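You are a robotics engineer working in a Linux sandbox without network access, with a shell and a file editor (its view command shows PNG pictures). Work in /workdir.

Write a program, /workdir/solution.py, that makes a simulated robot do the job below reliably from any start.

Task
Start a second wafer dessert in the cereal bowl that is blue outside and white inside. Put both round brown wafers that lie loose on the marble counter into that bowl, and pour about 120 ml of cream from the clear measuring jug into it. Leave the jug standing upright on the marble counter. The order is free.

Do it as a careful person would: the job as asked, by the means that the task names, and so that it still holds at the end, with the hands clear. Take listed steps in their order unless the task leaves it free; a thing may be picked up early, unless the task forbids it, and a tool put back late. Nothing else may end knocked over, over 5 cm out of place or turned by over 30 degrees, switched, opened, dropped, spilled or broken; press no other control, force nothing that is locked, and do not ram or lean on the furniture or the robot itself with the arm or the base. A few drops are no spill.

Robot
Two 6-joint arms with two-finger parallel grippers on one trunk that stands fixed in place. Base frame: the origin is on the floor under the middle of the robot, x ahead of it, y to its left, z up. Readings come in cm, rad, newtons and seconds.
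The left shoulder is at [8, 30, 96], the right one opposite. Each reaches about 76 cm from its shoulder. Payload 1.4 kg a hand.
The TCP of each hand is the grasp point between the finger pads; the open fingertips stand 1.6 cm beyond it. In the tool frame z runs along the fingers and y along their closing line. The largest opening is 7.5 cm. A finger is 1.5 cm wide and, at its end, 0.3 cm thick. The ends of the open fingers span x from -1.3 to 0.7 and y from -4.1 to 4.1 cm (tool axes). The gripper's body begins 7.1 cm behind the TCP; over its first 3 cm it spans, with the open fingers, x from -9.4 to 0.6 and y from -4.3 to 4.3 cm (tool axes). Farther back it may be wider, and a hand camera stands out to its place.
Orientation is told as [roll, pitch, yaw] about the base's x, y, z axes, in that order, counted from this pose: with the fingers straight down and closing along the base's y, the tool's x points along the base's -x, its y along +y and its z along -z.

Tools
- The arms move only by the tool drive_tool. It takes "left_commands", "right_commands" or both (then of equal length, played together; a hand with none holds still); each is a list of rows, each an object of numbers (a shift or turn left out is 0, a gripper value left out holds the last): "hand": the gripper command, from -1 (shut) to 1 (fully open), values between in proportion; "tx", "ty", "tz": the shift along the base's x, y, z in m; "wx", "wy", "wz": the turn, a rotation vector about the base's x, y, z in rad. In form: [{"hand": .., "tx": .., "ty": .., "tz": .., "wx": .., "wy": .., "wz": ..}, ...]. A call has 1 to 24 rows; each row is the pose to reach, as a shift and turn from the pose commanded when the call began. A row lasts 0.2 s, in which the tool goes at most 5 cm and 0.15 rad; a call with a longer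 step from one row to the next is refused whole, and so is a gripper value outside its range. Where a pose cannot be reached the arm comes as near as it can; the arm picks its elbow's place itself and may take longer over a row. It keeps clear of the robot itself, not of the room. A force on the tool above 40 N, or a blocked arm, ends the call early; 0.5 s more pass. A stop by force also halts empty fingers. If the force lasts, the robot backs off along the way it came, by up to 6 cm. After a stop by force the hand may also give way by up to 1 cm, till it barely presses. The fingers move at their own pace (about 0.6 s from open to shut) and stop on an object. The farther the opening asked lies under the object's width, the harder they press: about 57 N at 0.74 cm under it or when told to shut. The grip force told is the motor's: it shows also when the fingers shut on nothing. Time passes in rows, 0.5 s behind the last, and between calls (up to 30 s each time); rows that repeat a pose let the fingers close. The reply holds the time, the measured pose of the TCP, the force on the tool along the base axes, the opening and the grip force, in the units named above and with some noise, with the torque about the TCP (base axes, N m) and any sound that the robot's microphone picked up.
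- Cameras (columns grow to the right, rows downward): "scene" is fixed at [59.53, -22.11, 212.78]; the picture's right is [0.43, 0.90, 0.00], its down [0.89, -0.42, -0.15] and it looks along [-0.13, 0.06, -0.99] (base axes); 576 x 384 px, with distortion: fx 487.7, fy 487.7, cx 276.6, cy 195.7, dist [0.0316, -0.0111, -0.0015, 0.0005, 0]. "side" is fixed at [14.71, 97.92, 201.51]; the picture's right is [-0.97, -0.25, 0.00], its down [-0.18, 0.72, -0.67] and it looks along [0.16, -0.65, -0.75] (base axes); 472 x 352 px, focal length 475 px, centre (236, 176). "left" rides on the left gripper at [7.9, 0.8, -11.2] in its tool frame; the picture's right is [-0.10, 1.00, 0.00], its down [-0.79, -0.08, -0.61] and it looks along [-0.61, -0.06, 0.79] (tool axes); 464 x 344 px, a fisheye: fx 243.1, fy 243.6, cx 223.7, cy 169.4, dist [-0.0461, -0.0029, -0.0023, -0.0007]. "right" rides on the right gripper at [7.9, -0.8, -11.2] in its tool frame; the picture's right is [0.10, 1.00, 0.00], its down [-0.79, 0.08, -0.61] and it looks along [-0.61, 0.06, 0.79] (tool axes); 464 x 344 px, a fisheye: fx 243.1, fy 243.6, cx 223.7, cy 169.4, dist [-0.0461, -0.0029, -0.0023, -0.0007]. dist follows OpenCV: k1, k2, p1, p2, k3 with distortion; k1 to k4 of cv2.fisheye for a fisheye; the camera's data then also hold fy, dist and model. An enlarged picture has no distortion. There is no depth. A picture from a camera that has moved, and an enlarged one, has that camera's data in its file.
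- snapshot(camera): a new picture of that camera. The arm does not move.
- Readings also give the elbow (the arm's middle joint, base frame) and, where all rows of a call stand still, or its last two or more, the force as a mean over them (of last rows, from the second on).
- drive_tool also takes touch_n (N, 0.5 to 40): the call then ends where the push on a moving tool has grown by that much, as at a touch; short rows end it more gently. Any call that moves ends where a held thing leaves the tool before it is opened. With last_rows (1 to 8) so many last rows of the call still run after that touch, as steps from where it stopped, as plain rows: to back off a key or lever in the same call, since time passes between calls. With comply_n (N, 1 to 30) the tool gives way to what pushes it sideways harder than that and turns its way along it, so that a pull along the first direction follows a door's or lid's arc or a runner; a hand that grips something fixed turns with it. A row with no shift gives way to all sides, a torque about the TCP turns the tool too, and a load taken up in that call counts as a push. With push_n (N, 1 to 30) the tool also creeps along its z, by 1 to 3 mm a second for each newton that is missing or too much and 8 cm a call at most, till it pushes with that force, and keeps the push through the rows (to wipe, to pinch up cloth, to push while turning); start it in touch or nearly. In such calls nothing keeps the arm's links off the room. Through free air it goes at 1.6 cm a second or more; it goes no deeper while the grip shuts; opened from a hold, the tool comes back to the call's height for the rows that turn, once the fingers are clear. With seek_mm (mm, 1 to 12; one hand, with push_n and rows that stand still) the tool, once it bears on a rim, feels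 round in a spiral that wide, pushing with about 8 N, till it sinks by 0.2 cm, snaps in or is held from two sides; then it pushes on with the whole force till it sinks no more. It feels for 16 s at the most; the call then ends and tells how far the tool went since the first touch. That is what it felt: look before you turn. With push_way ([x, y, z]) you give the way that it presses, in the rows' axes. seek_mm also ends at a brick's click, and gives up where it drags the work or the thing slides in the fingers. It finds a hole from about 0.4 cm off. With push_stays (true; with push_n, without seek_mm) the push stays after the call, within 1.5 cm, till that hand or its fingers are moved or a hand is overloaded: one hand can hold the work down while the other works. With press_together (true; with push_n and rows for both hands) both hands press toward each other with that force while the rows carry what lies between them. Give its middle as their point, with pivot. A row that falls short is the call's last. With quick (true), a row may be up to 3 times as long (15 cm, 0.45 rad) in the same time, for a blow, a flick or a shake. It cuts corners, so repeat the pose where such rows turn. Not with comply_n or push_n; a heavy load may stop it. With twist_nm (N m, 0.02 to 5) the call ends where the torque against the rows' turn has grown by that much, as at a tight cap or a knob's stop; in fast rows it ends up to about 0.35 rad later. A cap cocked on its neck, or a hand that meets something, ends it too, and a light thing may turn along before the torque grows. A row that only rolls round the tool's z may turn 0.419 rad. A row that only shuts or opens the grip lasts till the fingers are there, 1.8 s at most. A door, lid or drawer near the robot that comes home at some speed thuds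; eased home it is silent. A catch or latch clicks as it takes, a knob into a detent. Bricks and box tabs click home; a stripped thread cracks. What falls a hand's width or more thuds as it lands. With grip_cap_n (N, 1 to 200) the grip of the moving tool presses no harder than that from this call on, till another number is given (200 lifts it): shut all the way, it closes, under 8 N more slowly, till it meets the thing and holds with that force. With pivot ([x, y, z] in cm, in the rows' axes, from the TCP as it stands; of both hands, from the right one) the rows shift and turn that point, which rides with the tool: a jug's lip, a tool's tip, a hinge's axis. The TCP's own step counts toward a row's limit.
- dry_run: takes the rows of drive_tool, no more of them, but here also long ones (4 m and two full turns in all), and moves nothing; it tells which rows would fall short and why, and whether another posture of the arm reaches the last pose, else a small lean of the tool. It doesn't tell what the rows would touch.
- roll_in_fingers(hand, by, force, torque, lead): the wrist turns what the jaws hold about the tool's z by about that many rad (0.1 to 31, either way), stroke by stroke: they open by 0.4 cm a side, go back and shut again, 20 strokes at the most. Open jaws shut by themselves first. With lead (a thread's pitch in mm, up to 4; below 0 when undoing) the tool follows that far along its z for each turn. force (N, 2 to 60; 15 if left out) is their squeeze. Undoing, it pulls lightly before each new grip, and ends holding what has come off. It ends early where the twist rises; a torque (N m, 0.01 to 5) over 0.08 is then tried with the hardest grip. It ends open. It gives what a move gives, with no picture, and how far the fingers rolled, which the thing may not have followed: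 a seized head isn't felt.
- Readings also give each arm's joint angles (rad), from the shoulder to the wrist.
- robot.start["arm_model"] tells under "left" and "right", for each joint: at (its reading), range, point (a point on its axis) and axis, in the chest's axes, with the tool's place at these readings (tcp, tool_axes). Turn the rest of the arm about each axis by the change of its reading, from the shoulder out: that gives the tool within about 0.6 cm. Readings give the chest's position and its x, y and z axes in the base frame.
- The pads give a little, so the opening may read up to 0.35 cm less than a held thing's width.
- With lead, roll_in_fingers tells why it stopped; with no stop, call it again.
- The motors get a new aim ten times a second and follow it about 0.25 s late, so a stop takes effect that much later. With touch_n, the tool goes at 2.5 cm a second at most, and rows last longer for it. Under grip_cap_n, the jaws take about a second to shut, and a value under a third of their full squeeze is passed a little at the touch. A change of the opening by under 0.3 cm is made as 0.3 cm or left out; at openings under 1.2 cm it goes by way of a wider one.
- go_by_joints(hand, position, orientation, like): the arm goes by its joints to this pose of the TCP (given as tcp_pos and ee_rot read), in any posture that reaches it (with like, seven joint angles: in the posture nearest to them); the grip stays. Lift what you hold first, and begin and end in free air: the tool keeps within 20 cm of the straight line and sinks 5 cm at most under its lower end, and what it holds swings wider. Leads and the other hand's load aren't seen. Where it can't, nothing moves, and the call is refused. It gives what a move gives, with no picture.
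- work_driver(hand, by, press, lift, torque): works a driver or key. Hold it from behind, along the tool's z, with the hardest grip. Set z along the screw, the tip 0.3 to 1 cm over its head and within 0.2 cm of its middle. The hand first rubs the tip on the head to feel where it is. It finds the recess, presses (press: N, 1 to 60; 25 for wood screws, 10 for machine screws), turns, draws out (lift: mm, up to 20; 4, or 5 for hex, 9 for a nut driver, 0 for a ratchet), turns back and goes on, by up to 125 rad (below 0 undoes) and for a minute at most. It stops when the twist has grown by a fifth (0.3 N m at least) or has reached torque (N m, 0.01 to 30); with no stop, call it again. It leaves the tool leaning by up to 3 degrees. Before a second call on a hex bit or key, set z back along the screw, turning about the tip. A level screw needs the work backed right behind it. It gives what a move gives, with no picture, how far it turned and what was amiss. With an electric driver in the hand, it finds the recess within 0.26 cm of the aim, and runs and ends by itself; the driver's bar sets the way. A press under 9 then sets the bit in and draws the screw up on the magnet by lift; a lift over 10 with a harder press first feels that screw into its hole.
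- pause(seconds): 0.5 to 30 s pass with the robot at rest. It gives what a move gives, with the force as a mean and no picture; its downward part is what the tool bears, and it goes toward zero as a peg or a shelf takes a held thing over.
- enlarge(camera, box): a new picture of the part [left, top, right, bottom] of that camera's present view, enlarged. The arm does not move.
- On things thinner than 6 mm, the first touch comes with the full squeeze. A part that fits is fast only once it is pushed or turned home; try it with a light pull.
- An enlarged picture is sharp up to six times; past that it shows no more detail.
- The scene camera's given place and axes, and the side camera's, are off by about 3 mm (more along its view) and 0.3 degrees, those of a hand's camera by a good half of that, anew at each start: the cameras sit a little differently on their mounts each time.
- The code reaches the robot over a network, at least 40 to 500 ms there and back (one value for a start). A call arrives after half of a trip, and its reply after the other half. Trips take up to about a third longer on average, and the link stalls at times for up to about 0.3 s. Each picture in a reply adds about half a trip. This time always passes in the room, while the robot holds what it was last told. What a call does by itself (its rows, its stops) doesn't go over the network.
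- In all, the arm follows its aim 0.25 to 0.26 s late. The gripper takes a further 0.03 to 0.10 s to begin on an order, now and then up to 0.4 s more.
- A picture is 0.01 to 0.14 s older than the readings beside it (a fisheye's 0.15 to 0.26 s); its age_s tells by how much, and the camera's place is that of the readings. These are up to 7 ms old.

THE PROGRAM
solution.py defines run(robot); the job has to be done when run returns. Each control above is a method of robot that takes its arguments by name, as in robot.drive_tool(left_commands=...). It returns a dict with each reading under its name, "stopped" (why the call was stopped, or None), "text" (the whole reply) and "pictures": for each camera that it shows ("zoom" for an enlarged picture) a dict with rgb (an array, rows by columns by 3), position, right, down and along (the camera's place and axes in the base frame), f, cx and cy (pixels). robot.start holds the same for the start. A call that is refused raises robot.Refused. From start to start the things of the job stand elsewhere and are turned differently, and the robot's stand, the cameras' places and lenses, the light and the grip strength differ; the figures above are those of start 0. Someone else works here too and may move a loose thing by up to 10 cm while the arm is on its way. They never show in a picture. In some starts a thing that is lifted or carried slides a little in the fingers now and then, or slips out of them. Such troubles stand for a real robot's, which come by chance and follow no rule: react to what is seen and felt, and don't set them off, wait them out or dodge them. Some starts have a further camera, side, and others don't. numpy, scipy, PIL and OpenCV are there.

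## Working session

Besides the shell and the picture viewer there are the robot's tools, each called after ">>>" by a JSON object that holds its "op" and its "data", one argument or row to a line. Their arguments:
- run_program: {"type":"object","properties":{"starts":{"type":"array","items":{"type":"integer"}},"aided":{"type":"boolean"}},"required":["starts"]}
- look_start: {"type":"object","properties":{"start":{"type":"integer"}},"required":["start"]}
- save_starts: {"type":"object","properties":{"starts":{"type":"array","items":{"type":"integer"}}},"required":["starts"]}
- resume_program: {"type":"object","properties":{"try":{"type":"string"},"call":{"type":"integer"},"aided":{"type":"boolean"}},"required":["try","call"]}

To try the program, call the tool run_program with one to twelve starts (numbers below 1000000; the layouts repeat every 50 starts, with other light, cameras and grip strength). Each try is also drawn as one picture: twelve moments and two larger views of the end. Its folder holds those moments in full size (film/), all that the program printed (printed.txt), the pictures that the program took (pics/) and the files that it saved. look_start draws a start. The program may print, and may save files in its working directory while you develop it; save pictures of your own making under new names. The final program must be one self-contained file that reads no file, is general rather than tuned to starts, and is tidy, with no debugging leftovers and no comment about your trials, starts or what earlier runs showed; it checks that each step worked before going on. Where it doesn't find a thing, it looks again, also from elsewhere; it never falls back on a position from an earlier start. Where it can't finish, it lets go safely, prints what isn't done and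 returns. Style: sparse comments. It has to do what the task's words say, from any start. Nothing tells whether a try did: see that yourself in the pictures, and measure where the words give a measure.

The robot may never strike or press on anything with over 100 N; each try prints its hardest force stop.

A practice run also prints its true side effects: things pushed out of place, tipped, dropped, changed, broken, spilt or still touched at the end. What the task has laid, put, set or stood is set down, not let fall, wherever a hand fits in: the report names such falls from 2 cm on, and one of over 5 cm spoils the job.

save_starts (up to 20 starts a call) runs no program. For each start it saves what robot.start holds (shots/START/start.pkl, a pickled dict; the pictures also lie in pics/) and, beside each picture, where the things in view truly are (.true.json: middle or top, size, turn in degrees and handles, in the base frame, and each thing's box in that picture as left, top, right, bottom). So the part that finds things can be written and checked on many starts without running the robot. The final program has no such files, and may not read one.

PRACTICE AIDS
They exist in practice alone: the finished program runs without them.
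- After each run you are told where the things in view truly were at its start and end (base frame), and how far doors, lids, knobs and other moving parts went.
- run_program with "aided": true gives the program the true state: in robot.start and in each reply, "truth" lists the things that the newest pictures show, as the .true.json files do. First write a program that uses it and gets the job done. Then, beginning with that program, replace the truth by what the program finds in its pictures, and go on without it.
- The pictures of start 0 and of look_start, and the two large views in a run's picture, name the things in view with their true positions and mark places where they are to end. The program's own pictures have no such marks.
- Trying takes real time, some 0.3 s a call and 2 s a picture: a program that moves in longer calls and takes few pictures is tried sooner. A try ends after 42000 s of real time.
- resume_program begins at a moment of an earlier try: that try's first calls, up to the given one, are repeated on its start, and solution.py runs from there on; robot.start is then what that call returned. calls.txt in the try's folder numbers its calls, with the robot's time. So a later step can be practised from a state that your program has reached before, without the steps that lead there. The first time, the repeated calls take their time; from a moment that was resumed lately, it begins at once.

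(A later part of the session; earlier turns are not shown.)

```bash
cd /workdir; cat src/c_arm.py src/d_scene.py src/e_wafer.py
```

```text
DOWN = np.diag([-1.0, 1.0, -1.0])
HAND_CAMERA = (7.9, 0, -11.2)
ELBOW_STRAIGHT = 0.45
JOINT_MARGIN = 0.07
SHOULDER_PLAY = 0.038
LOADED = 2.5
ROW_KEYS = ("tx", "ty", "tz", "wx", "wy", "wz")


def aim(azimuth, pitch):
    """Fingers that lean by pitch from straight down toward azimuth, and close level."""
    return about_z(azimuth) @ turn([0, -pitch, 0]) @ DOWN


def backed(pose, distance):
    return pose.moved(-distance * pose.R[:, 2])


def line(a, b, step=2.0, swing=0.08):
    n = max(1, int(np.ceil((a.off(b) / (step, swing)).max())))
    return [a.toward(b, (i + 1) / n) for i in range(n)]


def hand_balls(opening):
    """The hand as balls (x, y, z, radius) in the tool's frame."""
    finger = [(-0.4, 0.15, 1.0, 0.1), (-0.8, 0.4, -1.5, 0.7), (-0.8, 0.8, -4, 1.2), (-3.5, 0.8, -4.5, 1.3),
              (-0.9, 1.0, -6.3, 1.5), (-4.4, 1.0, -6.5, 1.5), (-8, 1.0, -6.8, 1.5)]
    balls = [(x, side * (opening / 2 + y), z, r) for x, y, z, r in finger for side in (-1, 1)]
    balls += [(x, y, -8.9, 2.0) for x in (-1.2, -4.4, -7.6) for y in (-2.5, 0, 2.5)]
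    balls += [(-4.4, 0, -13, 3.5), (-9.5, 0, -12, 2.5), (-4.4, 0, -18, 4.5), (-4.4, 0, -24, 5.5),
              (1, 0, -13, 1.0), (4.5, 0, -12, 1.0), (*HAND_CAMERA, 1.8)]
    return np.array(balls)


def hand_at(poses, opening):
    balls = hand_balls(opening)
    return np.array([pose(balls[:, :3]) for pose in poses]), balls[:, 3]


def clearance(poses, opening, things):
    """For each pose, the room between the hand and the points of things or the counter."""
    points, radii = hand_at(poses, opening)
    room = points[..., 2] - COUNTER + 2.0 * (radii < 1.25) * (hand_balls(opening)[:, 2] > -5)
    if len(things):
        room = np.minimum(room, cKDTree(things).query(points, distance_upper_bound=12)[0])
    return (room - radii).min(1)


class Chain:
    """An arm's kinematics, for many poses at once."""

    def __init__(self, model, chest):
        self.live = norm(model["axis"], axis=1) > 0.5
        self.rest, self.limits, points, axes = (np.array(model[k], float)[self.live] for k in ("at", "range", "point", "axis"))
        self.points, self.axes = points + chest, unit(axes)
        self.limits[2, 0] = ELBOW_STRAIGHT
        self.limits += [JOINT_MARGIN, -JOINT_MARGIN]
        self.tool = Pose(np.array(model["tcp"]) + chest, Rotation.from_matrix(np.transpose(model["tool_axes"])).as_matrix())

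    def forward(self, joints):
        R, t = np.tile(np.eye(3), (len(joints), 1, 1)), np.zeros((len(joints), 3))
        places, axes = [], []
        for axis, point, angle in zip(self.axes, self.points, (joints - self.rest).T):
            places.append(R @ point + t)
            axes.append(R @ axis)
            R = R @ Rotation.from_rotvec(angle[:, None] * axis).as_matrix()
            t = places[-1] - R @ point
        return R @ self.tool.p + t, R @ self.tool.R, np.stack(places, 1), np.stack(axes, 1)

    def poses(self, joints):
        return [Pose(p, R) for p, R in zip(*self.forward(joints)[:2])]

    def solve(self, poses):
        """The joints for each pose, and their slack to the limits (below 0 where it is out of reach)."""
        goal_p, goal_R = np.array([pose.p for pose in poses]), np.array([pose.R for pose in poses])
        joints = np.tile(self.rest, (len(poses), 1))
        for _ in range(22):
            p, R, places, axes = self.forward(joints)
            miss = np.c_[(goal_p - p) / 20, turn_of(goal_R @ R.transpose(0, 2, 1))]
            slope = np.concatenate([np.cross(axes, p[:, None] - places) / 20, axes], -1)
            pull = (slope @ miss[..., None])[..., 0]
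            slope *= ~((joints <= self.limits[:, 0]) & (pull < 0) | (joints >= self.limits[:, 1]) & (pull > 0))[..., None]
            damping = (1e-3 + 0.5 * norm(miss, axis=1))[:, None, None] * np.eye(6)
            step = np.linalg.solve(slope @ slope.transpose(0, 2, 1) + damping, slope @ miss[..., None])[..., 0]
            step *= np.minimum(1, 0.4 / (np.abs(step).max(1, keepdims=True) + 1e-9))
            joints = np.clip(joints + step, *self.limits.T)
        slack = np.minimum(joints - self.limits[:, 0], self.limits[:, 1] - joints).min(1)
        return joints, slack - 5 * norm(miss, axis=1)

    def sweep(self, a, b):
        """Poses along an even motion of the joints, short enough for rows."""
        trial = self.poses(np.linspace(a, b, 11))
        longest = np.max([x.off(y) for x, y in zip(trial, trial[1:])], 0)
        return self.poses(np.linspace(a, b, 2 + int(10 * (longest / (3.0, 0.11)).max())))[1:]


class Arm:
    def __init__(self, rig, side):
        self.rig, self.side, self.sign = rig, side, 1 if side == "left" else -1
        start = rig.robot.start
        self.chain = Chain(start["arm_model"][side], np.array(start["chest position"]))
        self.aimed, self.lost_lead = self.pose, None

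    def read(self, name):
        return np.array(self.rig.state[f"{self.side}_{name}"], float)

    @property
    def pose(self):
        return Pose(self.read("tcp_pos"), Rotation.from_euler("xyz", self.read("ee_rot")).as_matrix() @ DOWN)

    @property
    def joints(self):
        return self.read("joint angles")[self.chain.live]

    @property
    def width(self):
        return float(self.read("width"))

    @property
    def lead(self):
        """How far the command lies ahead of the soft arm."""
        return self.pose.way_to(self.aimed) if self.lost_lead is None else self.lost_lead

    def command(self, poses, opening=None, **options):
        """Drives through these commanded poses. Tells whether the arm could reach them all."""
        for i in range(0, len(poses), 24):
            lead, batch = self.lead, poses[i:i + 24]
            rows = [dict(zip(ROW_KEYS, (self.aimed.way_to(pose) / [100, 100, 100, 1, 1, 1]).tolist())) for pose in batch]
            for row in rows if opening is not None else []:
                row["hand"] = float(np.clip(opening / 3.75 - 1, -1, 1))
            reply = self.rig.call("drive_tool", **{self.side + "_commands": rows}, **options)
            self.lost_lead = None
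            if reply["stopped"] and "blocked;" in reply["stopped"] and lead[2] > LOADED:
                self.aimed, self.lost_lead = batch[-1].plus(-lead), lead
                raise Sagged("the arm has sunk under its load")
            if reply["stopped"]:
                self.aimed = self.pose.plus(0.4 * lead)
                raise Trouble(f"the move {reply['stopped'].split(';')[0]}")
            short = re.search(r"\(row (\d+):.*? short by ([\d.]+) cm and ([\d.]+) rad", reply["text"])
            if short:
                row, *lack = map(float, short.groups())
                last, wanted = ([self.aimed] + batch)[int(row) - 1:int(row) + 1]
                self.aimed = wanted.toward(last, min(1, max(np.array(lack) / np.add(last.off(wanted), [0.01, 0.02]))))
                return False
            self.aimed = batch[-1]
        return True

    def shifted(self, change):
        """The way that the tool goes with this change of the joints."""
        here, there = self.chain.poses(np.array([self.joints, self.joints + change]))
        return here.way_to(there)

    def follow(self, poses, start=None, **options):
        """Drives along poses that begin at start, with the command's present lead."""
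        lead = start.way_to(self.aimed) if start else self.lead
        poses = [pose.plus(lead) for pose in poses]
        poses = line(self.aimed, poses[0], 3.5, 0.12) + poses[1:]
        if lead[2] > LOADED:
            # A loaded shoulder sticks: it needs a push to rise, which is taken off again at the end.
            shoulder = self.chain.solve([self.aimed] + poses)[0][:, 1]
            push = self.shifted([0, min(0, shoulder[-1] - shoulder.min() - SHOULDER_PLAY), 0, 0, 0, 0])
            shares = [0.5] + [1] * len(poses) + [1, 0.7, 0.35, 0]
            if push[2] > 0.3:
                poses = [pose.plus(push * share) for pose, share in zip([self.aimed] + poses + poses[-1:] * 4, shares)]
        return self.command(poses, **options)

    def creep(self, way):
        """A small move of the loaded arm in which the shoulder doesn't rise."""
        change = np.diff(self.chain.solve([self.pose, self.pose.plus(way)])[0], axis=0)[0]
        way = way + self.shifted(min(change[1], 0) * np.array([0, -1, 1, 0, 0, 0]))
        self.command(line(self.aimed, self.aimed.plus(way), 0.3, 0.012))

    def glide(self, *goals, step=2.0, swing=0.08):
        return self.follow([pose for a, b in zip((self.pose,) + goals, goals) for pose in line(a, b, step, swing)])

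    def settle(self, goal, near, tries=3, step=1.0):
        for _ in range(tries):
            if np.all(self.pose.off(goal) < (near, 0.03)):
                break
            self.glide(goal, step=step, swing=0.05)
        if self.pose.off(goal)[0] > near + 1.5:
            raise Trouble(f"the {self.side} hand doesn't get to its place")

    def grip(self, opening, **options):
        self.command([self.aimed] * 3, opening, **options)

    def route(self, goal, things, opening):
        here, routes = self.pose, []
        ends = clearance([here, goal], opening, things)
        for up, down in ((0, 0), (6, 0), (0, 6), (6, 6), (12, 12), (20, 20)):
            stops = [backed(end, rise / 2).moved(UP * rise * 0.7) for end, rise in ((here, up), (goal, down)) if rise]
            joints = [self.joints, *self.chain.solve(stops + [goal])[0]]
            poses = [pose for a, b in zip(joints, joints[1:]) for pose in self.chain.sweep(a, b)]
            from_ends = np.array([[norm(pose.p - end.p) for end in (here, goal)] for pose in poses])
            needed = np.minimum(3.0, (ends - 0.5 + 0.2 * from_ends).min(1))
            routes.append((min(0, (clearance(poses, opening, things) - needed).min()), -len(poses), poses))
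        lack, _, poses = max(routes, key=lambda route: route[:2])
        if lack < -1.5:
            raise Trouble(f"the {self.side} hand has no free way")
        return poses

    def travel(self, goal, things, opening=None):
        """Goes by the joints to goal, over the things."""
        for _ in range(4):
            poses = self.route(goal, things, max(self.width, opening or 0))
            self.follow(poses, self.chain.poses(self.joints[None])[0], opening=opening)
            if np.all(self.pose.off(poses[-1]) < (3.5, 0.2)):
                return
        raise Trouble(f"the {self.side} hand doesn't get to its place")


class Rig:
    """The robot with its latest readings, its arms and its cameras."""

    def __init__(self, robot):
        self.robot, self.state = robot, dict(robot.start)
        self.arms = {side: Arm(self, side) for side in ("left", "right")}
        self.seen = {name: View(picture) for name, picture in robot.start["pictures"].items()}
        self.mounts = {side: arm.pose.inverse() * Pose(self.seen[side].eye, self.seen[side].axes.T)
                       for side, arm in self.arms.items()}

    def call(self, name, **arguments):
        try:
            reply = getattr(self.robot, name)(**arguments)
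        except self.robot.Refused as refusal:
            raise Trouble(f"{name} was refused: {refusal}")
        self.state.update(reply)
        return reply

    def look(self, camera):
        return View(self.call("snapshot", camera=camera)["pictures"][camera])

    def close_look(self, camera, points, margin):
        """An enlarged picture of these points and of what lies within margin of them."""
        lens = self.seen[camera]
        if camera in self.arms:
            place = self.arms[camera].pose * self.mounts[camera]
            lens.eye, lens.axes = place.p, place.R.T
        d = (np.atleast_2d(points) - lens.eye) @ lens.axes.T
        depth = np.maximum(d[:, 2:], 1.0)
        window = np.clip([((d[:, :2] - margin) / depth).min(0), ((d[:, :2] + margin) / depth).max(0)], -2, 2)
        widest = np.abs(window).max(0)
        widest *= min(1, 1.95 / norm(widest))
        (x0, y0), (x1, y1) = np.clip(window, -widest, widest)
        corners = lens.project(lens.eye + np.array([[[x, y, 1] for x in (x0, x1)] for y in (y0, y1)]) @ lens.axes)
        low = np.maximum([corners[:, 0, 0].max(), corners[0, :, 1].max()], 0)
        high = np.minimum([corners[:, 1, 0].min(), corners[1, :, 1].min()], lens.size)
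        if (high - low).min() < 16:
            return self.look(camera)
        return View(self.call("enlarge", camera=camera, box=[int(round(v)) for v in (*low, *high)])["pictures"]["zoom"])


def apart(points, others):
    return cKDTree(others).query(points)[0].min()


class Scene:
    """Where the things stand, and the hands' ways among them."""

    def __init__(self, rig):
        self.rig, self.arms = rig, list(rig.arms.values())
        self.bowl = self.jug = None
        self.wafers, self.brown, self.cream = [], np.zeros((0, 3)), np.nan

    def things(self):
        bodies = ((self.bowl, BOWL_BODY), (self.jug, JUG_BODY))
        return np.vstack([np.zeros((0, 3))] + [pose(body) for pose, body in bodies if pose])

    def merits(self, arm, paths, opening, things=None):
        """How well each path suits the arm, by its slack in the joints and its room."""
        poses = [pose for path in paths for pose in path]
        slack = arm.chain.solve(poses)[1].reshape(len(paths), -1).min(1)
        room = clearance(poses, opening, self.things() if things is None else things).reshape(len(paths), -1).min(1)
        return np.where((slack > 0.0) & (room > 0.3), 6 * np.minimum(slack, 0.28) + 1.5 * np.minimum(room, 2.0), -np.inf)

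    def park(self, arm):
        goal = Pose([26, 42 * arm.sign, 110], aim(0.3 * arm.sign, rad(30)))
        if arm.pose.off(goal)[0] > 5:
            arm.travel(goal, self.things())

    def cameras(self):
        """The scene camera, then others, each brought to where it overlooks the counter."""
        yield from (name for name in ("scene", "side") if name in self.rig.seen)
        for arm in self.arms:
            arm.travel(Pose([40, 14 * arm.sign, 116], aim(0, rad(12))), self.things(), 7.5)
            yield arm.side
            self.park(arm)

    def locate(self, camera, view, candidates, measure):
        for place in candidates(view):
            close = self.rig.close_look(camera, place + 8 * UP, 11)
            pose, share = measure(close, place)
            note("locate", camera, measure.__name__, pose.p, np.degrees(pose.yaw), share)
            if share > 0.4:
                return pose, close
        return None, None

    def find_bowl(self, camera="scene", view=None):
        bowl, close = self.locate(camera, view or self.rig.look(camera), bowl_candidates, fit_bowl)
        if bowl:
            self.bowl = Pose(bowl.p)
            self.brown, (level, sure) = brown_in_bowl(close, self.bowl), bowl_level(close, self.bowl)
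            self.cream = calm_cream(level) if sure > 0.2 else np.nan
            note("calm", level, sure)
        return bool(bowl)

    @property
    def wafers_in_bowl(self):
        return len(self.brown) * 0.2 ** 2 / (np.pi * WAFER[1][0] ** 2)

    def survey(self, wafers_due):
        """Finds the bowl, the jug and, if any are due, loose wafers."""
        for arm in self.arms:
            self.park(arm)
        has_bowl, jug, self.wafers = False, None, []
        for camera in self.cameras():
            view = self.rig.look(camera)
            has_bowl = has_bowl or self.find_bowl(camera, view)
            jug = jug or self.locate(camera, view, jug_candidates, fit_jug)[0]
            self.jug = jug or self.jug
            self.wafers = self.wafers or list(wafer_candidates(view))
            if has_bowl and jug:
                self.wafers = [place for place in self.wafers if gap(place, self.bowl.p) > 6.5]
                if self.wafers or not wafers_due or self.wafers_in_bowl > 1.6:
                    break
        for arm in self.arms:
            self.park(arm)
        note("survey", self.wafers, self.wafers_in_bowl)
        if not (has_bowl and jug):
            raise Trouble("the upright jug isn't found" if has_bowl else "the bowl isn't found")

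    def sight(self, arm, outline, expected, spread, search):
        """A thing's pose among the arm's own readings, each edge's share that shows, and the hand camera's view."""
        eye = (arm.pose * self.rig.mounts[arm.side]).p
        points = np.vstack([edge.points for edge in outline(expected.inverse()(eye))])
        view = self.rig.close_look(arm.side, expected(points), search + 0.5)
        pose, shares = fit(view, outline, expected, spread, search)
        note("sight", outline.__name__, pose.p, pose.p - expected.p, np.degrees(turn_of(pose.R @ expected.R.T)), np.array(shares))
        return pose, shares, view


FINGERTIP = np.array([0.6, 0, 1.6])
WAFER_OPENING = 4.8
RELEASE_OPENING = 3.8
WAFER_GRIP = 5


def pinch(point, azimuth, pitch):
    """The hand with the low corners of its fingertips at the two sides of a wafer on point."""
    R = aim(azimuth, pitch)
    return Pose(point - R @ FINGERTIP - 0.08 * heading(azimuth), R)


def above(hand, height):
    back = backed(hand, 0.7 * height)
    return back.moved((height + hand.p[2] - back.p[2]) * UP)


def over_rim(hand):
    back = backed(hand, 4.0)
    return back.moved((BOWL_RIM + 3.2 - back.p[2]) * UP)


class WaferMove:
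    """Lays one wafer into the bowl."""

    def __init__(self, scene, place):
        self.scene, self.wafer = scene, Pose(place)
        options = [(azimuth, pitch) for azimuth in rad(np.arange(-90, 91, 10)) for pitch in rad(np.r_[25:46:5, 48, 51])]
        paths = [[above(pinch(place, *option), height) for height in (0, 3, 6)] for option in options]
        plans = []
        for arm in scene.arms:
            merits = scene.merits(arm, paths, WAFER_OPENING) - [4 * abs(pitch - rad(33)) for _, pitch in options]
            azimuth, pitch = options[merits.argmax()]
            if merits.max() > -np.inf:
                merit, release = self.plan_release(arm, pitch)
                plans.append((merits.max() + merit, arm, azimuth, pitch, release))
        note("plan", [(p[0], p[1].side, *np.degrees(p[2:4])) for p in plans])
        if all(plan[0] == -np.inf for plan in plans):
            raise Trouble("no hand can take the wafer to the bowl")
        _, self.arm, self.azimuth, self.pitch, self.release = max(plans, key=lambda plan: plan[0])
        self.hand = pinch(np.zeros(3), self.azimuth, self.pitch)

    def plan_release(self, arm, held_pitch):
        """The merit and the pose, in the bowl's frame, of the best way to lay the wafer on a free spot."""
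        hands, costs = [], []
        for azimuth in rad(np.arange(-90, 91, 15)):
            for ahead, aside in ((-1.6, 0), (1.0, -1.5), (1.0, 1.5), (2.4, 0)):
                spot = about_z(azimuth) @ [ahead, aside, BOWL_INSIDE[0][0]]
                taken = np.sum(gap(self.scene.brown, spot) < 1.4) > 10
                for pitch in rad(np.arange(20, 71, 5)):
                    for drop in (0.4, 0.9, 1.4, 2.0, 3.0):
                        drop = max(drop, 0.8 * taken + 0.3, 1.4 * abs(np.sin(pitch - held_pitch)) + 0.2)
                        hands.append(pinch(spot + drop * UP, azimuth, pitch))
                        costs.append(1.5 * drop + 2 * (drop > 1.5) + 2 * (drop > 2.5) + taken)
        paths = [[self.scene.bowl * hand, self.scene.bowl * over_rim(hand)] for hand in hands]
        merits = self.scene.merits(arm, paths, RELEASE_OPENING) - costs
        return merits.max(), hands[merits.argmax()]

    def held(self):
        return 1.9 < self.arm.width < 3.3

    def sight(self, spread, search):
        self.wafer, shares, _ = self.scene.sight(self.arm, wafer_outline, self.wafer, spread, search)
        if np.mean(shares) < 0.4:
            raise Trouble("the wafer isn't where it was seen")

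    def touch_down(self):
        """Sets the fingertips on the counter again and again, till they stand at the wafer's middle."""
        arm = self.arm
        arm.settle((self.wafer * self.hand).moved(0.8 * UP - 0.15 * heading(self.azimuth)), 0.2)
        hover = arm.aimed
        for tolerance in (0.12, 0.14, 0.17, 0.2, 0.3):
            stops = [arm.aimed] + [hover.moved(height * UP) for height in (1.0, -2.6, -1.9)]
            if not arm.command([pose for a, b in zip(stops, stops[1:]) for pose in line(a, b, 0.6)]):
                break
            self.sight([2, 2, 2, 0.02, 0.02, 1e-3], 0.8)
            ahead, aside, up = ((self.wafer * self.hand).p - arm.pose.p) @ about_z(self.azimuth)
            # A wafer that seems to lie over the fingertips has been judged too near.
            ahead += 0.5 * up
            note("miss", ahead, aside, up, arm.lead)
            if abs(ahead) < tolerance and abs(aside) < 0.55:
                return
            hover = hover.moved(about_z(self.azimuth) @ [ahead, aside, 0])
        raise Trouble("the fingertips don't get to the wafer's middle")

    def pick(self):
        arm, hand = self.arm, self.hand
        arm.travel(self.wafer * above(hand, 6), self.scene.things(), WAFER_OPENING)
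        for height, near, search in ((6, 0.8, 3.0), (2, 0.25, 1.0)):
            arm.settle(self.wafer * above(hand, height), near)
            self.sight(FROM_HAND, search)
        self.touch_down()
        arm.grip(0, grip_cap_n=WAFER_GRIP)
        note("shut", arm.width, arm.read("finger_force"))
        if self.held():
            arm.glide(arm.pose.moved(2.5 * UP), (self.wafer * above(hand, 3)).moved(2 * UP), step=0.8)
        if not self.held():
            raise Trouble("the wafer isn't held")

    def reach_bowl(self):
        """Brings the wafer over the bowl. Gives the bowl as the hand sees it, or None."""
        bowl = self.scene.bowl
        self.arm.travel(bowl * over_rim(self.release), self.scene.things())
        for search in (3.5, 1.0):
            bowl, shares, _ = self.scene.sight(self.arm, bowl_from_aside, bowl, FROM_HAND, search)
            if np.mean(shares) < 0.55 or gap(bowl.p, self.scene.bowl.p) > 4:
                return None
            if search > 1:
                self.arm.settle(bowl * over_rim(self.release), 0.4)
        return bowl

    def lay(self):
        arm = self.arm
        for _ in range(3):
            bowl = self.reach_bowl()
            if bowl:
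                break
            arm.travel(self.wafer * above(self.hand, 10), self.scene.things())
            self.scene.find_bowl()
            merit, self.release = self.plan_release(arm, self.pitch)
            if merit == -np.inf:
                break
        if not bowl:
            raise Trouble("the bowl isn't where the hand can reach into it")
        goal = bowl * self.release
        arm.settle(goal.moved(1.8 * UP), 0.3, tries=2)
        arm.settle(goal, 0.3, tries=2, step=0.5)
        note("low", arm.pose.p - goal.p, arm.width, self.release(FINGERTIP), np.degrees(np.arccos(-goal.R[2, 2])))
        if not self.held():
            raise Trouble("the wafer has slipped out")
        arm.grip(RELEASE_OPENING)
        arm.glide(arm.pose.moved(2 * UP), bowl * over_rim(self.release), step=1.2)

    def lay_back(self):
        self.arm.travel(self.wafer * above(self.hand, 3), self.scene.things())
        self.arm.settle(self.wafer * self.hand, 0.4, step=0.5)

    def run(self):
        try:
            self.pick()
            self.lay()
        except Trouble:
            if self.held():
                self.lay_back()
            self.arm.grip(WAFER_OPENING)
            self.arm.glide(above(self.arm.pose, 5))
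            raise
```

```bash
cd /workdir; cat src/f_jug.py src/g_pour.py; cat dev/debug.py dev/build.sh dev/ed.py
```

```text
RIM_OPENING = 4.5
RIM_GRIP = 25
BAR_OPENING = 3.6
CARRY_HEIGHT = 3.0
HEADROOM = 1.6
JUG_LOWER = JUG_BODY[(JUG_BODY[:, 2] < 11) & (JUG_BODY[:, 0] < 6)]


def by_handle(pitch):
    """The hand in the jug's frame, with the handle's bar between its fingertips."""
    y, z = (np.interp(pitch, rad([62, 70, 77]), part) for part in ([-0.8, -0.4, -0.1], [7.3, 7.4, 8.0]))
    return Pose([JUG_BAR, y, z], aim(np.pi / 2, pitch))


def before_handle(hand):
    """Far enough back and up for the hand's camera to look down on the cream."""
    back = backed(hand, 7.0)
    return back.moved((11.0 - back(HAND_CAMERA)[2]) * UP)


def by_rim(a, way, pitch):
    """The hand in the jug's frame, with the wall between its fingertips."""
    return Pose(ring(5.8, JUG_RIM - 0.4, a), aim(a + way * np.pi / 2, pitch))


def over_jug(hand):
    return backed(hand, 5).moved(4 * UP)


def pouring(bowl, azimuth, tilt):
    """The jug's pose at this tilt, low and clear of the counter and of the bowl."""
    short = np.interp(tilt, rad([0, 32]), [9.5, 2.8])
    past_rim = BOWL_RIM + 0.4 + (7.45 - short + 0.85 / np.cos(tilt)) / np.tan(tilt + 0.066)
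    past_counter = CARRY_HEIGHT + JUG_RIM * np.cos(tilt) - 2.1 * np.sin(tilt)
    R = tipped(azimuth, tilt)
    height = max(past_rim, past_counter, BOWL_RIM + 2.8) + np.interp(tilt, rad([0, 40]), [0, HEADROOM])
    return Pose(bowl - short * heading(azimuth) + height * UP - R @ JUG_LIP, R)


def round_bowl(bowl, a, b):
    """Upright poses from a to b that keep their distance from the bowl."""
    swing, by = wrap(bearing(b.p - bowl) - bearing(a.p - bowl)), wrap(b.yaw - a.yaw)
    poses = []
    for share in np.linspace(0, 1, 2 + int(max(norm(b.p - a.p) / 1.5, abs(by) / 0.06))):
        p = bowl + heading(bearing(a.p - bowl) + swing * share) * (gap(a.p, bowl) * (1 - share) + gap(b.p, bowl) * share)
        poses.append(Pose([*p[:2], a.p[2] + (b.p[2] - a.p[2]) * share], about_z(a.yaw + by * share)))
    return poses


def plan_pour(scene):
    """The arm, grasp and spout azimuth for the pour, and how the jug has to stand for that grasp."""
    bowl, plans = scene.bowl(BOWL_BODY), []
    room = min(2, apart(scene.jug(JUG_BODY), bowl) - 0.1)
    azimuths = rad(np.arange(30, 116, 5))
    stands = [scene.jug.moved([0, shift, 0], rad(by) * UP) for shift in (0, 4, 8, -4) for by in range(-180, 180, 10)]
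    stands = [jug for jug in stands if np.sin(jug.yaw) < 0.3 and apart(jug(JUG_BODY), bowl) > room]
    effort = np.array([1.5 * (shift + by > 0.01) + 0.15 * shift + 0.4 * by for shift, by in map(scene.jug.off, stands)])
    for arm in scene.arms:
        # The farther out the jug is held, the more the arm sags.
        reach = np.array([gap(pouring(scene.bowl.p, azimuth, rad(55))([0, 0, 4]), arm.chain.points[1]) for azimuth in azimuths])
        strain = 0.2 * np.maximum(reach - 52, 0) + 0.5 * np.abs(azimuths - rad(85))
        for pitch in rad([62, 70, 77]):
            hand = by_handle(pitch)
            paths = [[pouring(scene.bowl.p, azimuth, rad(tilt)) * hand for tilt in (0, 25, 45, 60, 78)] for azimuth in azimuths]
            pours = scene.merits(arm, paths, 1.0, bowl) - strain
            paths = [[jug * hand, jug * backed(hand, 4), jug * before_handle(hand), (jug * hand).moved(4 * UP)] for jug in stands]
            picks = scene.merits(arm, paths, BAR_OPENING, bowl) - effort
            plans.append((pours.max() + picks.max() - pitch, arm, hand, azimuths[pours.argmax()], stands[picks.argmax()]))
    note("pour plans", [(p[0], p[1].side, np.degrees(p[3]), np.degrees(p[4].yaw), p[4].p[1] - scene.jug.p[1]) for p in plans])
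    merit, *plan = max(plans, key=lambda plan: plan[0])
    if merit == -np.inf:
        raise Trouble("no hand can pour from the jug into the bowl")
    return plan


def plan_swivel(scene, goal):
    """The arm, its pinch on the jug's rim, and the jug's poses while it is turned toward goal."""
    bowl, short, plans = scene.bowl(BOWL_BODY), wrap(goal.yaw - scene.jug.yaw), []
    room = min(1.5, apart(scene.jug(JUG_BODY), bowl) - 0.1)
    hands = [by_rim(rad(side * a), way, rad(pitch)) for a in range(45, 136, 15) for side in (1, -1)
             for way in (1, -1) for pitch in range(15, 61, 9)]
    for by in (short, short - np.copysign(2 * np.pi, short)):
        shares = np.linspace(0, 1, 2 + int(abs(by) / rad(15)))
        jugs = [scene.jug.moved((goal.p - scene.jug.p) * share, UP * by * share) for share in shares]
        if min(apart(jug(JUG_BODY), bowl) for jug in jugs) < room:
            continue
        paths = [[jug * hand, jug * over_jug(hand)] for hand in hands for jug in jugs]
        # Other things stand on the counter's far side, so the hand keeps to the near one.
        depth = hand_at([path[0] for path in paths], RIM_OPENING)[0][..., 0].max(1) - scene.jug.p[0]
        for arm in scene.arms:
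            merits = scene.merits(arm, paths, RIM_OPENING, bowl) - np.where(depth > 10, np.inf, 0.1 * np.maximum(depth - 4, 0))
            merits = np.minimum.accumulate(merits.reshape(len(hands), -1), axis=1)
            merits = (merits + 5 * shares - abs(by) + 1.5 * (shares == 1))[:, 1:]
            i, j = np.unravel_index(merits.argmax(), merits.shape)
            plans.append((merits[i, j], arm, hands[i], jugs[:j + 2]))
    note("strokes", [(p[0], p[1].side, p[2].p, np.degrees(np.arccos(-p[2].R[2, 2])), np.degrees(p[3][-1].yaw)) for p in plans])
    if all(plan[0] == -np.inf for plan in plans):
        raise Trouble("the jug can't be turned")
    return max(plans, key=lambda plan: plan[0])[1:]


def swivel(scene, goal):
    """Turns the jug on the counter by its rim, so that its handle can be taken."""
    arm, hand, jugs = plan_swivel(scene, goal)
    jug = scene.jug
    arm.travel(jug * over_jug(hand), scene.things(), RIM_OPENING)
    for hover, near, search in ((over_jug(hand), 0.8, 3.0), (hand.moved(3.2 * UP), 0.4, 1.2)):
        arm.settle(jug * hover, near)
        jug, shares, _ = scene.sight(arm, jug_top, jug, FROM_HAND, search)
        if np.mean(shares) < 0.45:
            raise Trouble("the jug isn't where it was seen")
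    try:
        for height in (2.4, 1.0, 0):
            arm.settle(jug * hand.moved(height * UP), 0.35, tries=2)
        slack = arm.lead
        arm.grip(0, grip_cap_n=RIM_GRIP)
        note("rim", arm.width, arm.read("finger_force"))
        held = scene.jug.inverse() * arm.pose
        way = [pose for a, b in zip(jugs, jugs[1:]) for pose in line(a * held, b * held, 0.7, 0.07)]
        for i in range(0, len(way), 6):
            if not 0.1 < arm.width < 1.5:
                raise Trouble("the jug's rim isn't held")
            reached = arm.follow(way[i:i + 6])
            note("stroke", arm.pose.p - way[i:i + 6][-1].p, np.degrees(turn_of(arm.pose.R @ way[i:i + 6][-1].R.T)), arm.width, arm.lead)
            scene.jug = arm.pose * held.inverse()
            if not reached:
                break
        arm.command(line(arm.aimed, arm.pose.plus(slack), 0.5, 0.04))
    finally:
        arm.grip(RIM_OPENING)
        arm.glide(arm.pose.moved(3.5 * UP), over_jug(arm.pose), step=1.2)


PORTION = 120
SHORTFALL = 13
LOAD_SAG = np.array([0, -0.06, 0])
ONSET = rad(3.2)


class Portion:
    """What has gone into the bowl, by three measures."""

    def __init__(self, scene):
        self.scene, self.full, self.metered, self.lost = scene, None, 0.0, 0.0

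    def begin(self, volume):
        self.full, self.metered, self.lost = self.full or volume, self.poured, np.nan
        return self.metered

    def jug_holds(self, volume):
        self.lost = (self.full or volume) - volume

    @property
    def poured(self):
        shown = self.scene.cream if abs(self.scene.cream - self.metered) < 50 else np.nan
        if np.isnan(shown) and not np.isnan(self.lost):
            return self.lost
        return np.nanmedian([self.metered, self.lost, shown])

    @property
    def due(self):
        return self.poured < PORTION - SHORTFALL


class Meter:
    """Follows the amount while it runs: by the bowl's level where the jug's level or its tilt bear that out."""

    def __init__(self, amount):
        self.amount, self.rate = amount, 0.0
        self.history, self.offsets = [], np.full(2, amount)

    def update(self, clock, level, by_jug, by_tilt):
        own = np.array([by_jug, by_tilt])
        guesses = np.r_[own + self.offsets, self.amount + self.rate * (clock - self.history[-1][0] if self.history else 0)]
        amount = np.nanmedian(guesses)
        seen, calm = stirred_cream(level), calm_cream(level)
        if self.amount > 45 and abs(calm - amount) < abs(seen - amount) - 10:
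            seen = calm
        if seen > 0 and np.nanmin(np.abs(seen - guesses)) < 25:
            amount = seen
            self.offsets += 0.5 * np.nan_to_num(seen - guesses[:2])
        self.history.append((clock, amount))
        if len(self.history) > 3:
            times, amounts = np.transpose(self.history[-4:])
            rate, self.amount = np.polyfit(times - clock, amounts, 1)
            self.rate = np.clip(rate, 0, 15)
        note("P", "B", seen, "J T F", guesses, "->", amount, "=", self.amount, "rate", self.rate)


class Pour:
    """Takes the jug by its handle, pours from it and stands it back.

    The soft wrist leans more than it reads. That sag, about the jug's heading, is taken from the cream's surface.
    """

    def __init__(self, scene, portion, arm, hand, azimuth):
        self.scene, self.rig, self.portion = scene, scene.rig, portion
        self.arm, self.hand, self.azimuth = arm, hand, azimuth
        self.grip, self.sag, self.bowl_shows, self.stops = hand.inverse(), np.zeros(3), True, 0
        self.stand = self.offset = self.slack = self.volume = None

    @staticmethod
    def frame(jug):
        return about_z(bearing(jug.R[:, 1]) - np.pi / 2)

    @property
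    def jug(self):
        tool = self.arm.pose
        return tool.moved(rotation=self.frame(tool * self.grip) @ self.sag) * self.grip

    @property
    def bowl(self):
        return self.scene.bowl.p + self.offset

    def tool(self, jug):
        return (jug * self.grip.inverse()).moved(rotation=-self.frame(jug) @ self.sag)

    def level(self, up, gain=1.0):
        """Corrects the sag by the true upward way in the jug's frame."""
        self.sag = self.sag + gain * np.cross(self.jug.R @ up, UP) @ self.frame(self.jug)

    def held(self):
        return 0.6 < self.arm.width < 1.5

    def check_hold(self, goal):
        if not self.held():
            raise Trouble("the jug has slipped out")
        if np.any(self.arm.pose.off(goal) > (4.5, 0.2)):
            raise Trouble("the jug doesn't follow its way")

    def go(self, jugs, swing=0.04):
        for i in range(0, len(jugs), 4):
            stops = [self.tool(jug) for jug in jugs[i:i + 4]]
            try:
                self.arm.glide(*stops, step=1.0, swing=swing)
            except Sagged:
                self.stops += 1
                if self.stops > 5 or not self.held():
                    raise
                continue
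            note("go", self.arm.pose.p - stops[-1].p, np.degrees(turn_of(self.arm.pose.R @ stops[-1].R.T)), self.arm.width, self.arm.lead[:3], lag(self.arm))
            self.check_hold(stops[-1])

    def sight(self, expected, search):
        jug, shares, view = self.scene.sight(self.arm, jug_from_aside, expected, [2, 2, 2, 0.07, 0.07, 0.06], search)
        if np.mean(shares[:3]) < 0.4:
            raise Trouble("the jug isn't where it was seen")
        return jug, view

    def measure(self, expected, search):
        """Finds the standing jug from before its handle and reads what it holds."""
        jug, view = self.sight(expected, search)
        self.volume, sure = standing_volume(view, jug)
        note("U", self.volume, sure, "POURED", (self.portion.full or self.volume) - self.volume)
        if sure < 0.08:
            raise Trouble("the cream in the jug doesn't show")
        self.portion.jug_holds(self.volume)
        return jug

    def take(self, jug):
        arm, hand = self.arm, self.hand
        arm.settle(jug * backed(hand, 4.2), 0.3)
        jug, _ = self.sight(jug, 1.0)
        for back in (3.0, 1.5, 0):
            arm.settle(jug * backed(hand, back), 0.35, tries=2, step=0.7)
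            note("approach", back, jug.inverse()(arm.pose.p) - backed(hand, back).p)
        self.grip = arm.pose.inverse() * self.sight(jug, 1.0)[0]
        self.level(UP)
        self.stand, self.slack = self.jug, (arm.lead, self.sag)
        self.offset = self.stand.p - self.scene.jug.p
        arm.grip(0, grip_cap_n=200)
        note("bar", arm.width, arm.read("finger_force"), "offset", self.offset, "sag", np.degrees(self.sag))
        if not self.held() or not self.check_grip() or norm(self.grip.inverse().p - hand.p) > 1.5:
            raise Trouble("the jug's handle isn't held well")

    def check_grip(self):
        """Measures how the jug sits in the fingers. Gives the view, or None if the jug doesn't show well."""
        jug = self.arm.pose * self.grip
        view = self.rig.close_look(self.arm.side, jug(JUG_LOWER), 1)
        for search in (0.8, 2.5):
            found, shares = fit(view, jug_in_hand, jug, [1, 1, 1, 0.06, 0.06, 0.06], search)
            note("grip", (found.inverse() * self.arm.pose).p, np.degrees(turn_of(found.R.T @ jug.R)), np.array(shares))
            if np.mean(shares[:3]) > 0.5:
                self.grip = self.arm.pose.inverse() * found
                return view

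    def check_bowl(self):
        before = self.scene.bowl
        self.scene.find_bowl()
        if gap(before.p, self.scene.bowl.p) > 1.5:
            raise Trouble("the bowl has been moved")

    def lift(self):
        self.sag = self.sag + LOAD_SAG
        goal = self.stand.moved(CARRY_HEIGHT * UP)
        for _ in range(8):
            self.go([self.jug.toward(goal, 0.8)])
            if self.jug.p[2] > goal.p[2] - 1.0 or self.stops:
                return
        raise Trouble("the jug doesn't come off the counter")

    def read_jug(self, volume, span, lean, gain):
        """What the tilted jug holds, by the hand camera."""
        view = self.check_grip()
        if not view:
            return np.nan
        up, volume, sure = gauge(view, self.arm.pose * self.grip, self.jug.R[2], volume, span, lean)
        note("J", np.degrees(self.jug.lean), np.degrees(np.arccos(up[2])), np.degrees(up[1]), volume, sure)
        if sure < 0.08:
            return np.nan
        self.level(up, gain)
        return volume

    def read_bowl(self):
        """The cream's level in the bowl, by the scene camera, as long as the arm doesn't hide it."""
        if not self.bowl_shows:
            return np.nan
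        view = self.rig.close_look("scene", self.scene.bowl.p + 4 * UP, 8.5)
        bowl, share = fit_bowl(view, self.scene.bowl.p)
        if share < 0.3 or gap(bowl.p, self.scene.bowl.p) > 1.5:
            self.bowl_shows = False
            self.check_bowl()
            return np.nan
        level, sure = bowl_level(view, bowl)
        note("B", level, sure, share, bowl.p)
        return level if sure > 0.09 else np.nan

    def tilt_by(self, step):
        """Small steps use up the headroom, so that the shoulder needn't rise."""
        arm, jug = self.arm, self.jug
        now, then = (pouring(self.bowl, self.azimuth, jug.lean + by) for by in (0, step))
        if step > rad(2) or jug.p[2] < now.p[2] - HEADROOM - 0.6:
            arm.glide(self.tool(then), step=1.0, swing=0.03)
        else:
            way = self.tool(now).way_to(self.tool(then))
            way[:3] = (way[:3] + 0.3 * (now(JUG_LIP) - jug(JUG_LIP))) * [1, 1, 0]
            arm.creep(way)
        note("tilt", np.degrees(step), np.degrees(self.jug.lean), "lip", self.jug(JUG_LIP) - self.bowl, "dz", self.jug.p[2] - then.p[2], "sag", np.degrees(self.sag), "lead", arm.lead[2], lag(arm))
        self.check_hold(self.tool(then))

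    def meter(self):
        """Tilts the jug by small steps till the portion is in the bowl."""
        brim = brimming_tilt(self.volume)
        tilts = np.linspace(0, brim - rad(9), 17)
        self.go([pouring(self.bowl, self.azimuth, tilt) for tilt in tilts[1:]])
        if self.arm.lost_lead is not None:
            self.go([pouring(self.bowl, self.azimuth, tilts[-1])])
        self.read_jug(self.volume - 12, 0.2, 0.1, 1.0)
        before = self.portion.begin(self.volume)
        limit = brimming_tilt(self.volume + before - PORTION) + ONSET + rad(4)
        meter, dry = Meter(before), []
        for _ in range(70):
            wanted = np.interp(PORTION - meter.amount, [15, 60], [3.5, 7.0])
            self.tilt_by(max(0.5 * (brim + rad(1) - self.jug.lean), rad(np.clip(0.085 * (2 * wanted - meter.rate), 0, 0.9))))
            left = self.read_jug(self.volume - 12 + before - meter.amount, 0.6, 0.03, 0.3)
            if left > 0 and self.jug.lean < brim + rad(1.5):
                dry.append(left)
            # Running cream slopes, so the tilt counts with the sag from before it ran.
            if meter.amount < before + 12:
                sag = self.sag[1]
            tilt = self.jug.lean + self.sag[1] - sag
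            up = tipped(0, tilt - ONSET)[2]
            meter.update(self.rig.state["clock"], self.read_bowl(), 0.88 * (np.median(dry or [self.volume - 12]) - left),
                         max(0, self.volume - cream_volume(up, JUG_LIP @ up)))
            self.portion.metered = meter.amount
            if meter.amount + 1.6 * meter.rate > PORTION - 1 or tilt > limit:
                break

    def right_jug(self):
        if self.jug.lean > 0.2:
            self.go([pouring(self.bowl, self.azimuth, tilt) for tilt in np.arange(0, self.jug.lean - 0.05, 0.07)[::-1]], 0.075)

    def carry_back(self):
        ahead, aside, _ = self.stand.p - self.bowl
        clear = np.sqrt(max(14.0 ** 2 - ahead ** 2, aside ** 2))
        goal = self.stand.moved([0, np.copysign(clear, aside) - aside, CARRY_HEIGHT])
        self.check_grip()
        self.go(round_bowl(self.bowl, self.jug.moved((goal.p - self.jug.p)[2] * UP), goal))

    def lower(self):
        self.check_grip()
        place = Pose([*self.jug.p[:2], self.stand.p[2]], self.frame(self.jug))
        self.go([place.moved(1.5 * UP)])
        lead, self.sag = self.slack
        goal = self.tool(place)
        self.arm.command(line(self.arm.aimed, goal.plus(lead), 0.5, 0.02))
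        for _ in range(3):
            note("down", self.arm.pose.p - goal.p, np.degrees(turn_of(self.arm.pose.R @ goal.R.T)))
            if self.arm.pose.p[2] > goal.p[2] + 0.3:
                self.arm.glide(goal, step=0.4, swing=0.02)

    def put_back(self):
        for stage in (self.right_jug, self.carry_back, self.lower):
            for _ in range(3):
                self.stops = 0
                try:
                    if self.held():
                        stage()
                    break
                except Trouble as trouble:
                    print(f"While the jug is put back, {trouble}.")

    def let_go(self):
        jug = self.arm.pose * self.grip
        self.arm.grip(BAR_OPENING)
        self.arm.glide(backed(self.arm.pose, 4), jug * before_handle(self.hand), step=1.0)
        return jug

    def run(self):
        start = self.scene.jug * before_handle(self.hand)
        self.arm.travel(start, self.scene.things(), BAR_OPENING)
        self.arm.settle(start, 0.9)
        jug, lifted = self.measure(self.scene.jug, 3.0), False
        if not self.portion.due:
            return
        try:
            self.take(jug)
            self.check_bowl()
            lifted = True
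            self.lift()
            self.check_grip()
            self.go(round_bowl(self.bowl, self.stand.moved(CARRY_HEIGHT * UP), pouring(self.bowl, self.azimuth, 0)))
            self.check_grip()
            self.check_bowl()
            self.meter()
        finally:
            if lifted:
                self.put_back()
            jug = self.let_go()
        self.measure(jug, 2.0)


# ---- dev only ----
import re as _re
np.set_printoptions(precision=2, suppress=True, linewidth=200)
_rig = []
_log = open("log.txt", "w")
def _fmt(a):
    if isinstance(a, (float, np.floating)): return f"{a:.2f}"
    if isinstance(a, (list, tuple)): return "[" + " ".join(_fmt(x) for x in a) + "]"
    return str(a)
_print = print
def note(*a):
    r = _rig[0]
    _print(f"#{r.n} t{r.state['clock']:.0f}", *map(_fmt, a), file=_log, flush=True)
def print(*a):
    _print(*a); note("PRINT", *a)
_init, _call = Rig.__init__, Rig.call
def _i(self, robot):
    _rig[:] = [self]; self.n = 0; self.last = {}; _init(self, robot)
def _c(self, name, **k):
    r = _call(self, name, **k); self.n += 1
    if name == "drive_tool":
        odd = [l for l in r["text"].splitlines() if not _re.match(r"\s*(clock|left_|right_|chest|truth|\[|\w+ joints allow)", l)]
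        rows = len(k.get("left_commands") or k.get("right_commands"))
        if r["stopped"] or len(odd) > 1 or (odd and len(odd[0]) > 40): note("TEXT", rows, "stopped" if r["stopped"] else "", " | ".join(odd)[:400])
    seen = {}
    for t in r.get("truth", []):
        if t["name"] in ("vanilla wafer", "cereal bowl", "measuring jug") and (t["name"] != "vanilla wafer" or t["centre"][0] < 76):
            seen.setdefault(t["name"], []).append(t)
    for n, ts in seen.items():
        for t in ts:
            key = np.r_[t["centre"], t.get("tilt", 0) / 5, (t.get("yaw", 0) / 10 if "jug" in n else 0)]
            old = self.last.setdefault(n, [])
            if not any(np.abs(key - o).max() < 0.25 for o in old[-6:]):
                old.append(key); note("      TRUE", n.split()[1], t["centre"], "yaw", t.get("yaw"), "tilt", t.get("tilt"))
    return r
Rig.__init__, Rig.call = _i, _c

def lag(arm):
    def exact(pose):
        q = arm.joints.copy()
        for _ in range(8):
            p, R, places, axes = arm.chain.forward(q[None])
            J = np.concatenate([np.cross(axes[0], p[0] - places[0]), axes[0]], -1).T
            q += np.linalg.solve(J, Pose(p[0], R[0]).way_to(pose))
        return q
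    return "dq" + str(np.round(1000 * (exact(arm.aimed) - exact(arm.pose))[1:4]).astype(int)) + " q2 %.3f" % arm.joints[1]
#!/bin/sh
# build.sh [extra dev file...]  -> solution.py with debug hooks
cd /workdir; cat src/[a-z]_*.py dev/debug.py "$@" > solution.py; python3 -c "import ast;ast.parse(open('solution.py').read())" && wc -l solution.py
def sub(f,a,b):
    f='/workdir/src/'+f; s=open(f).read(); assert s.count(a)==1,(f,a,s.count(a)); open(f,'w').write(s.replace(a,b))
def between(f,a,b,new):
    f='/workdir/src/'+f; s=open(f).read(); assert s.count(a)==1,(f,a,s.count(a)); i=s.index(a); j=s.index(b,i) if b else len(s); open(f,'w').write(s[:i]+new+s[j:])
```

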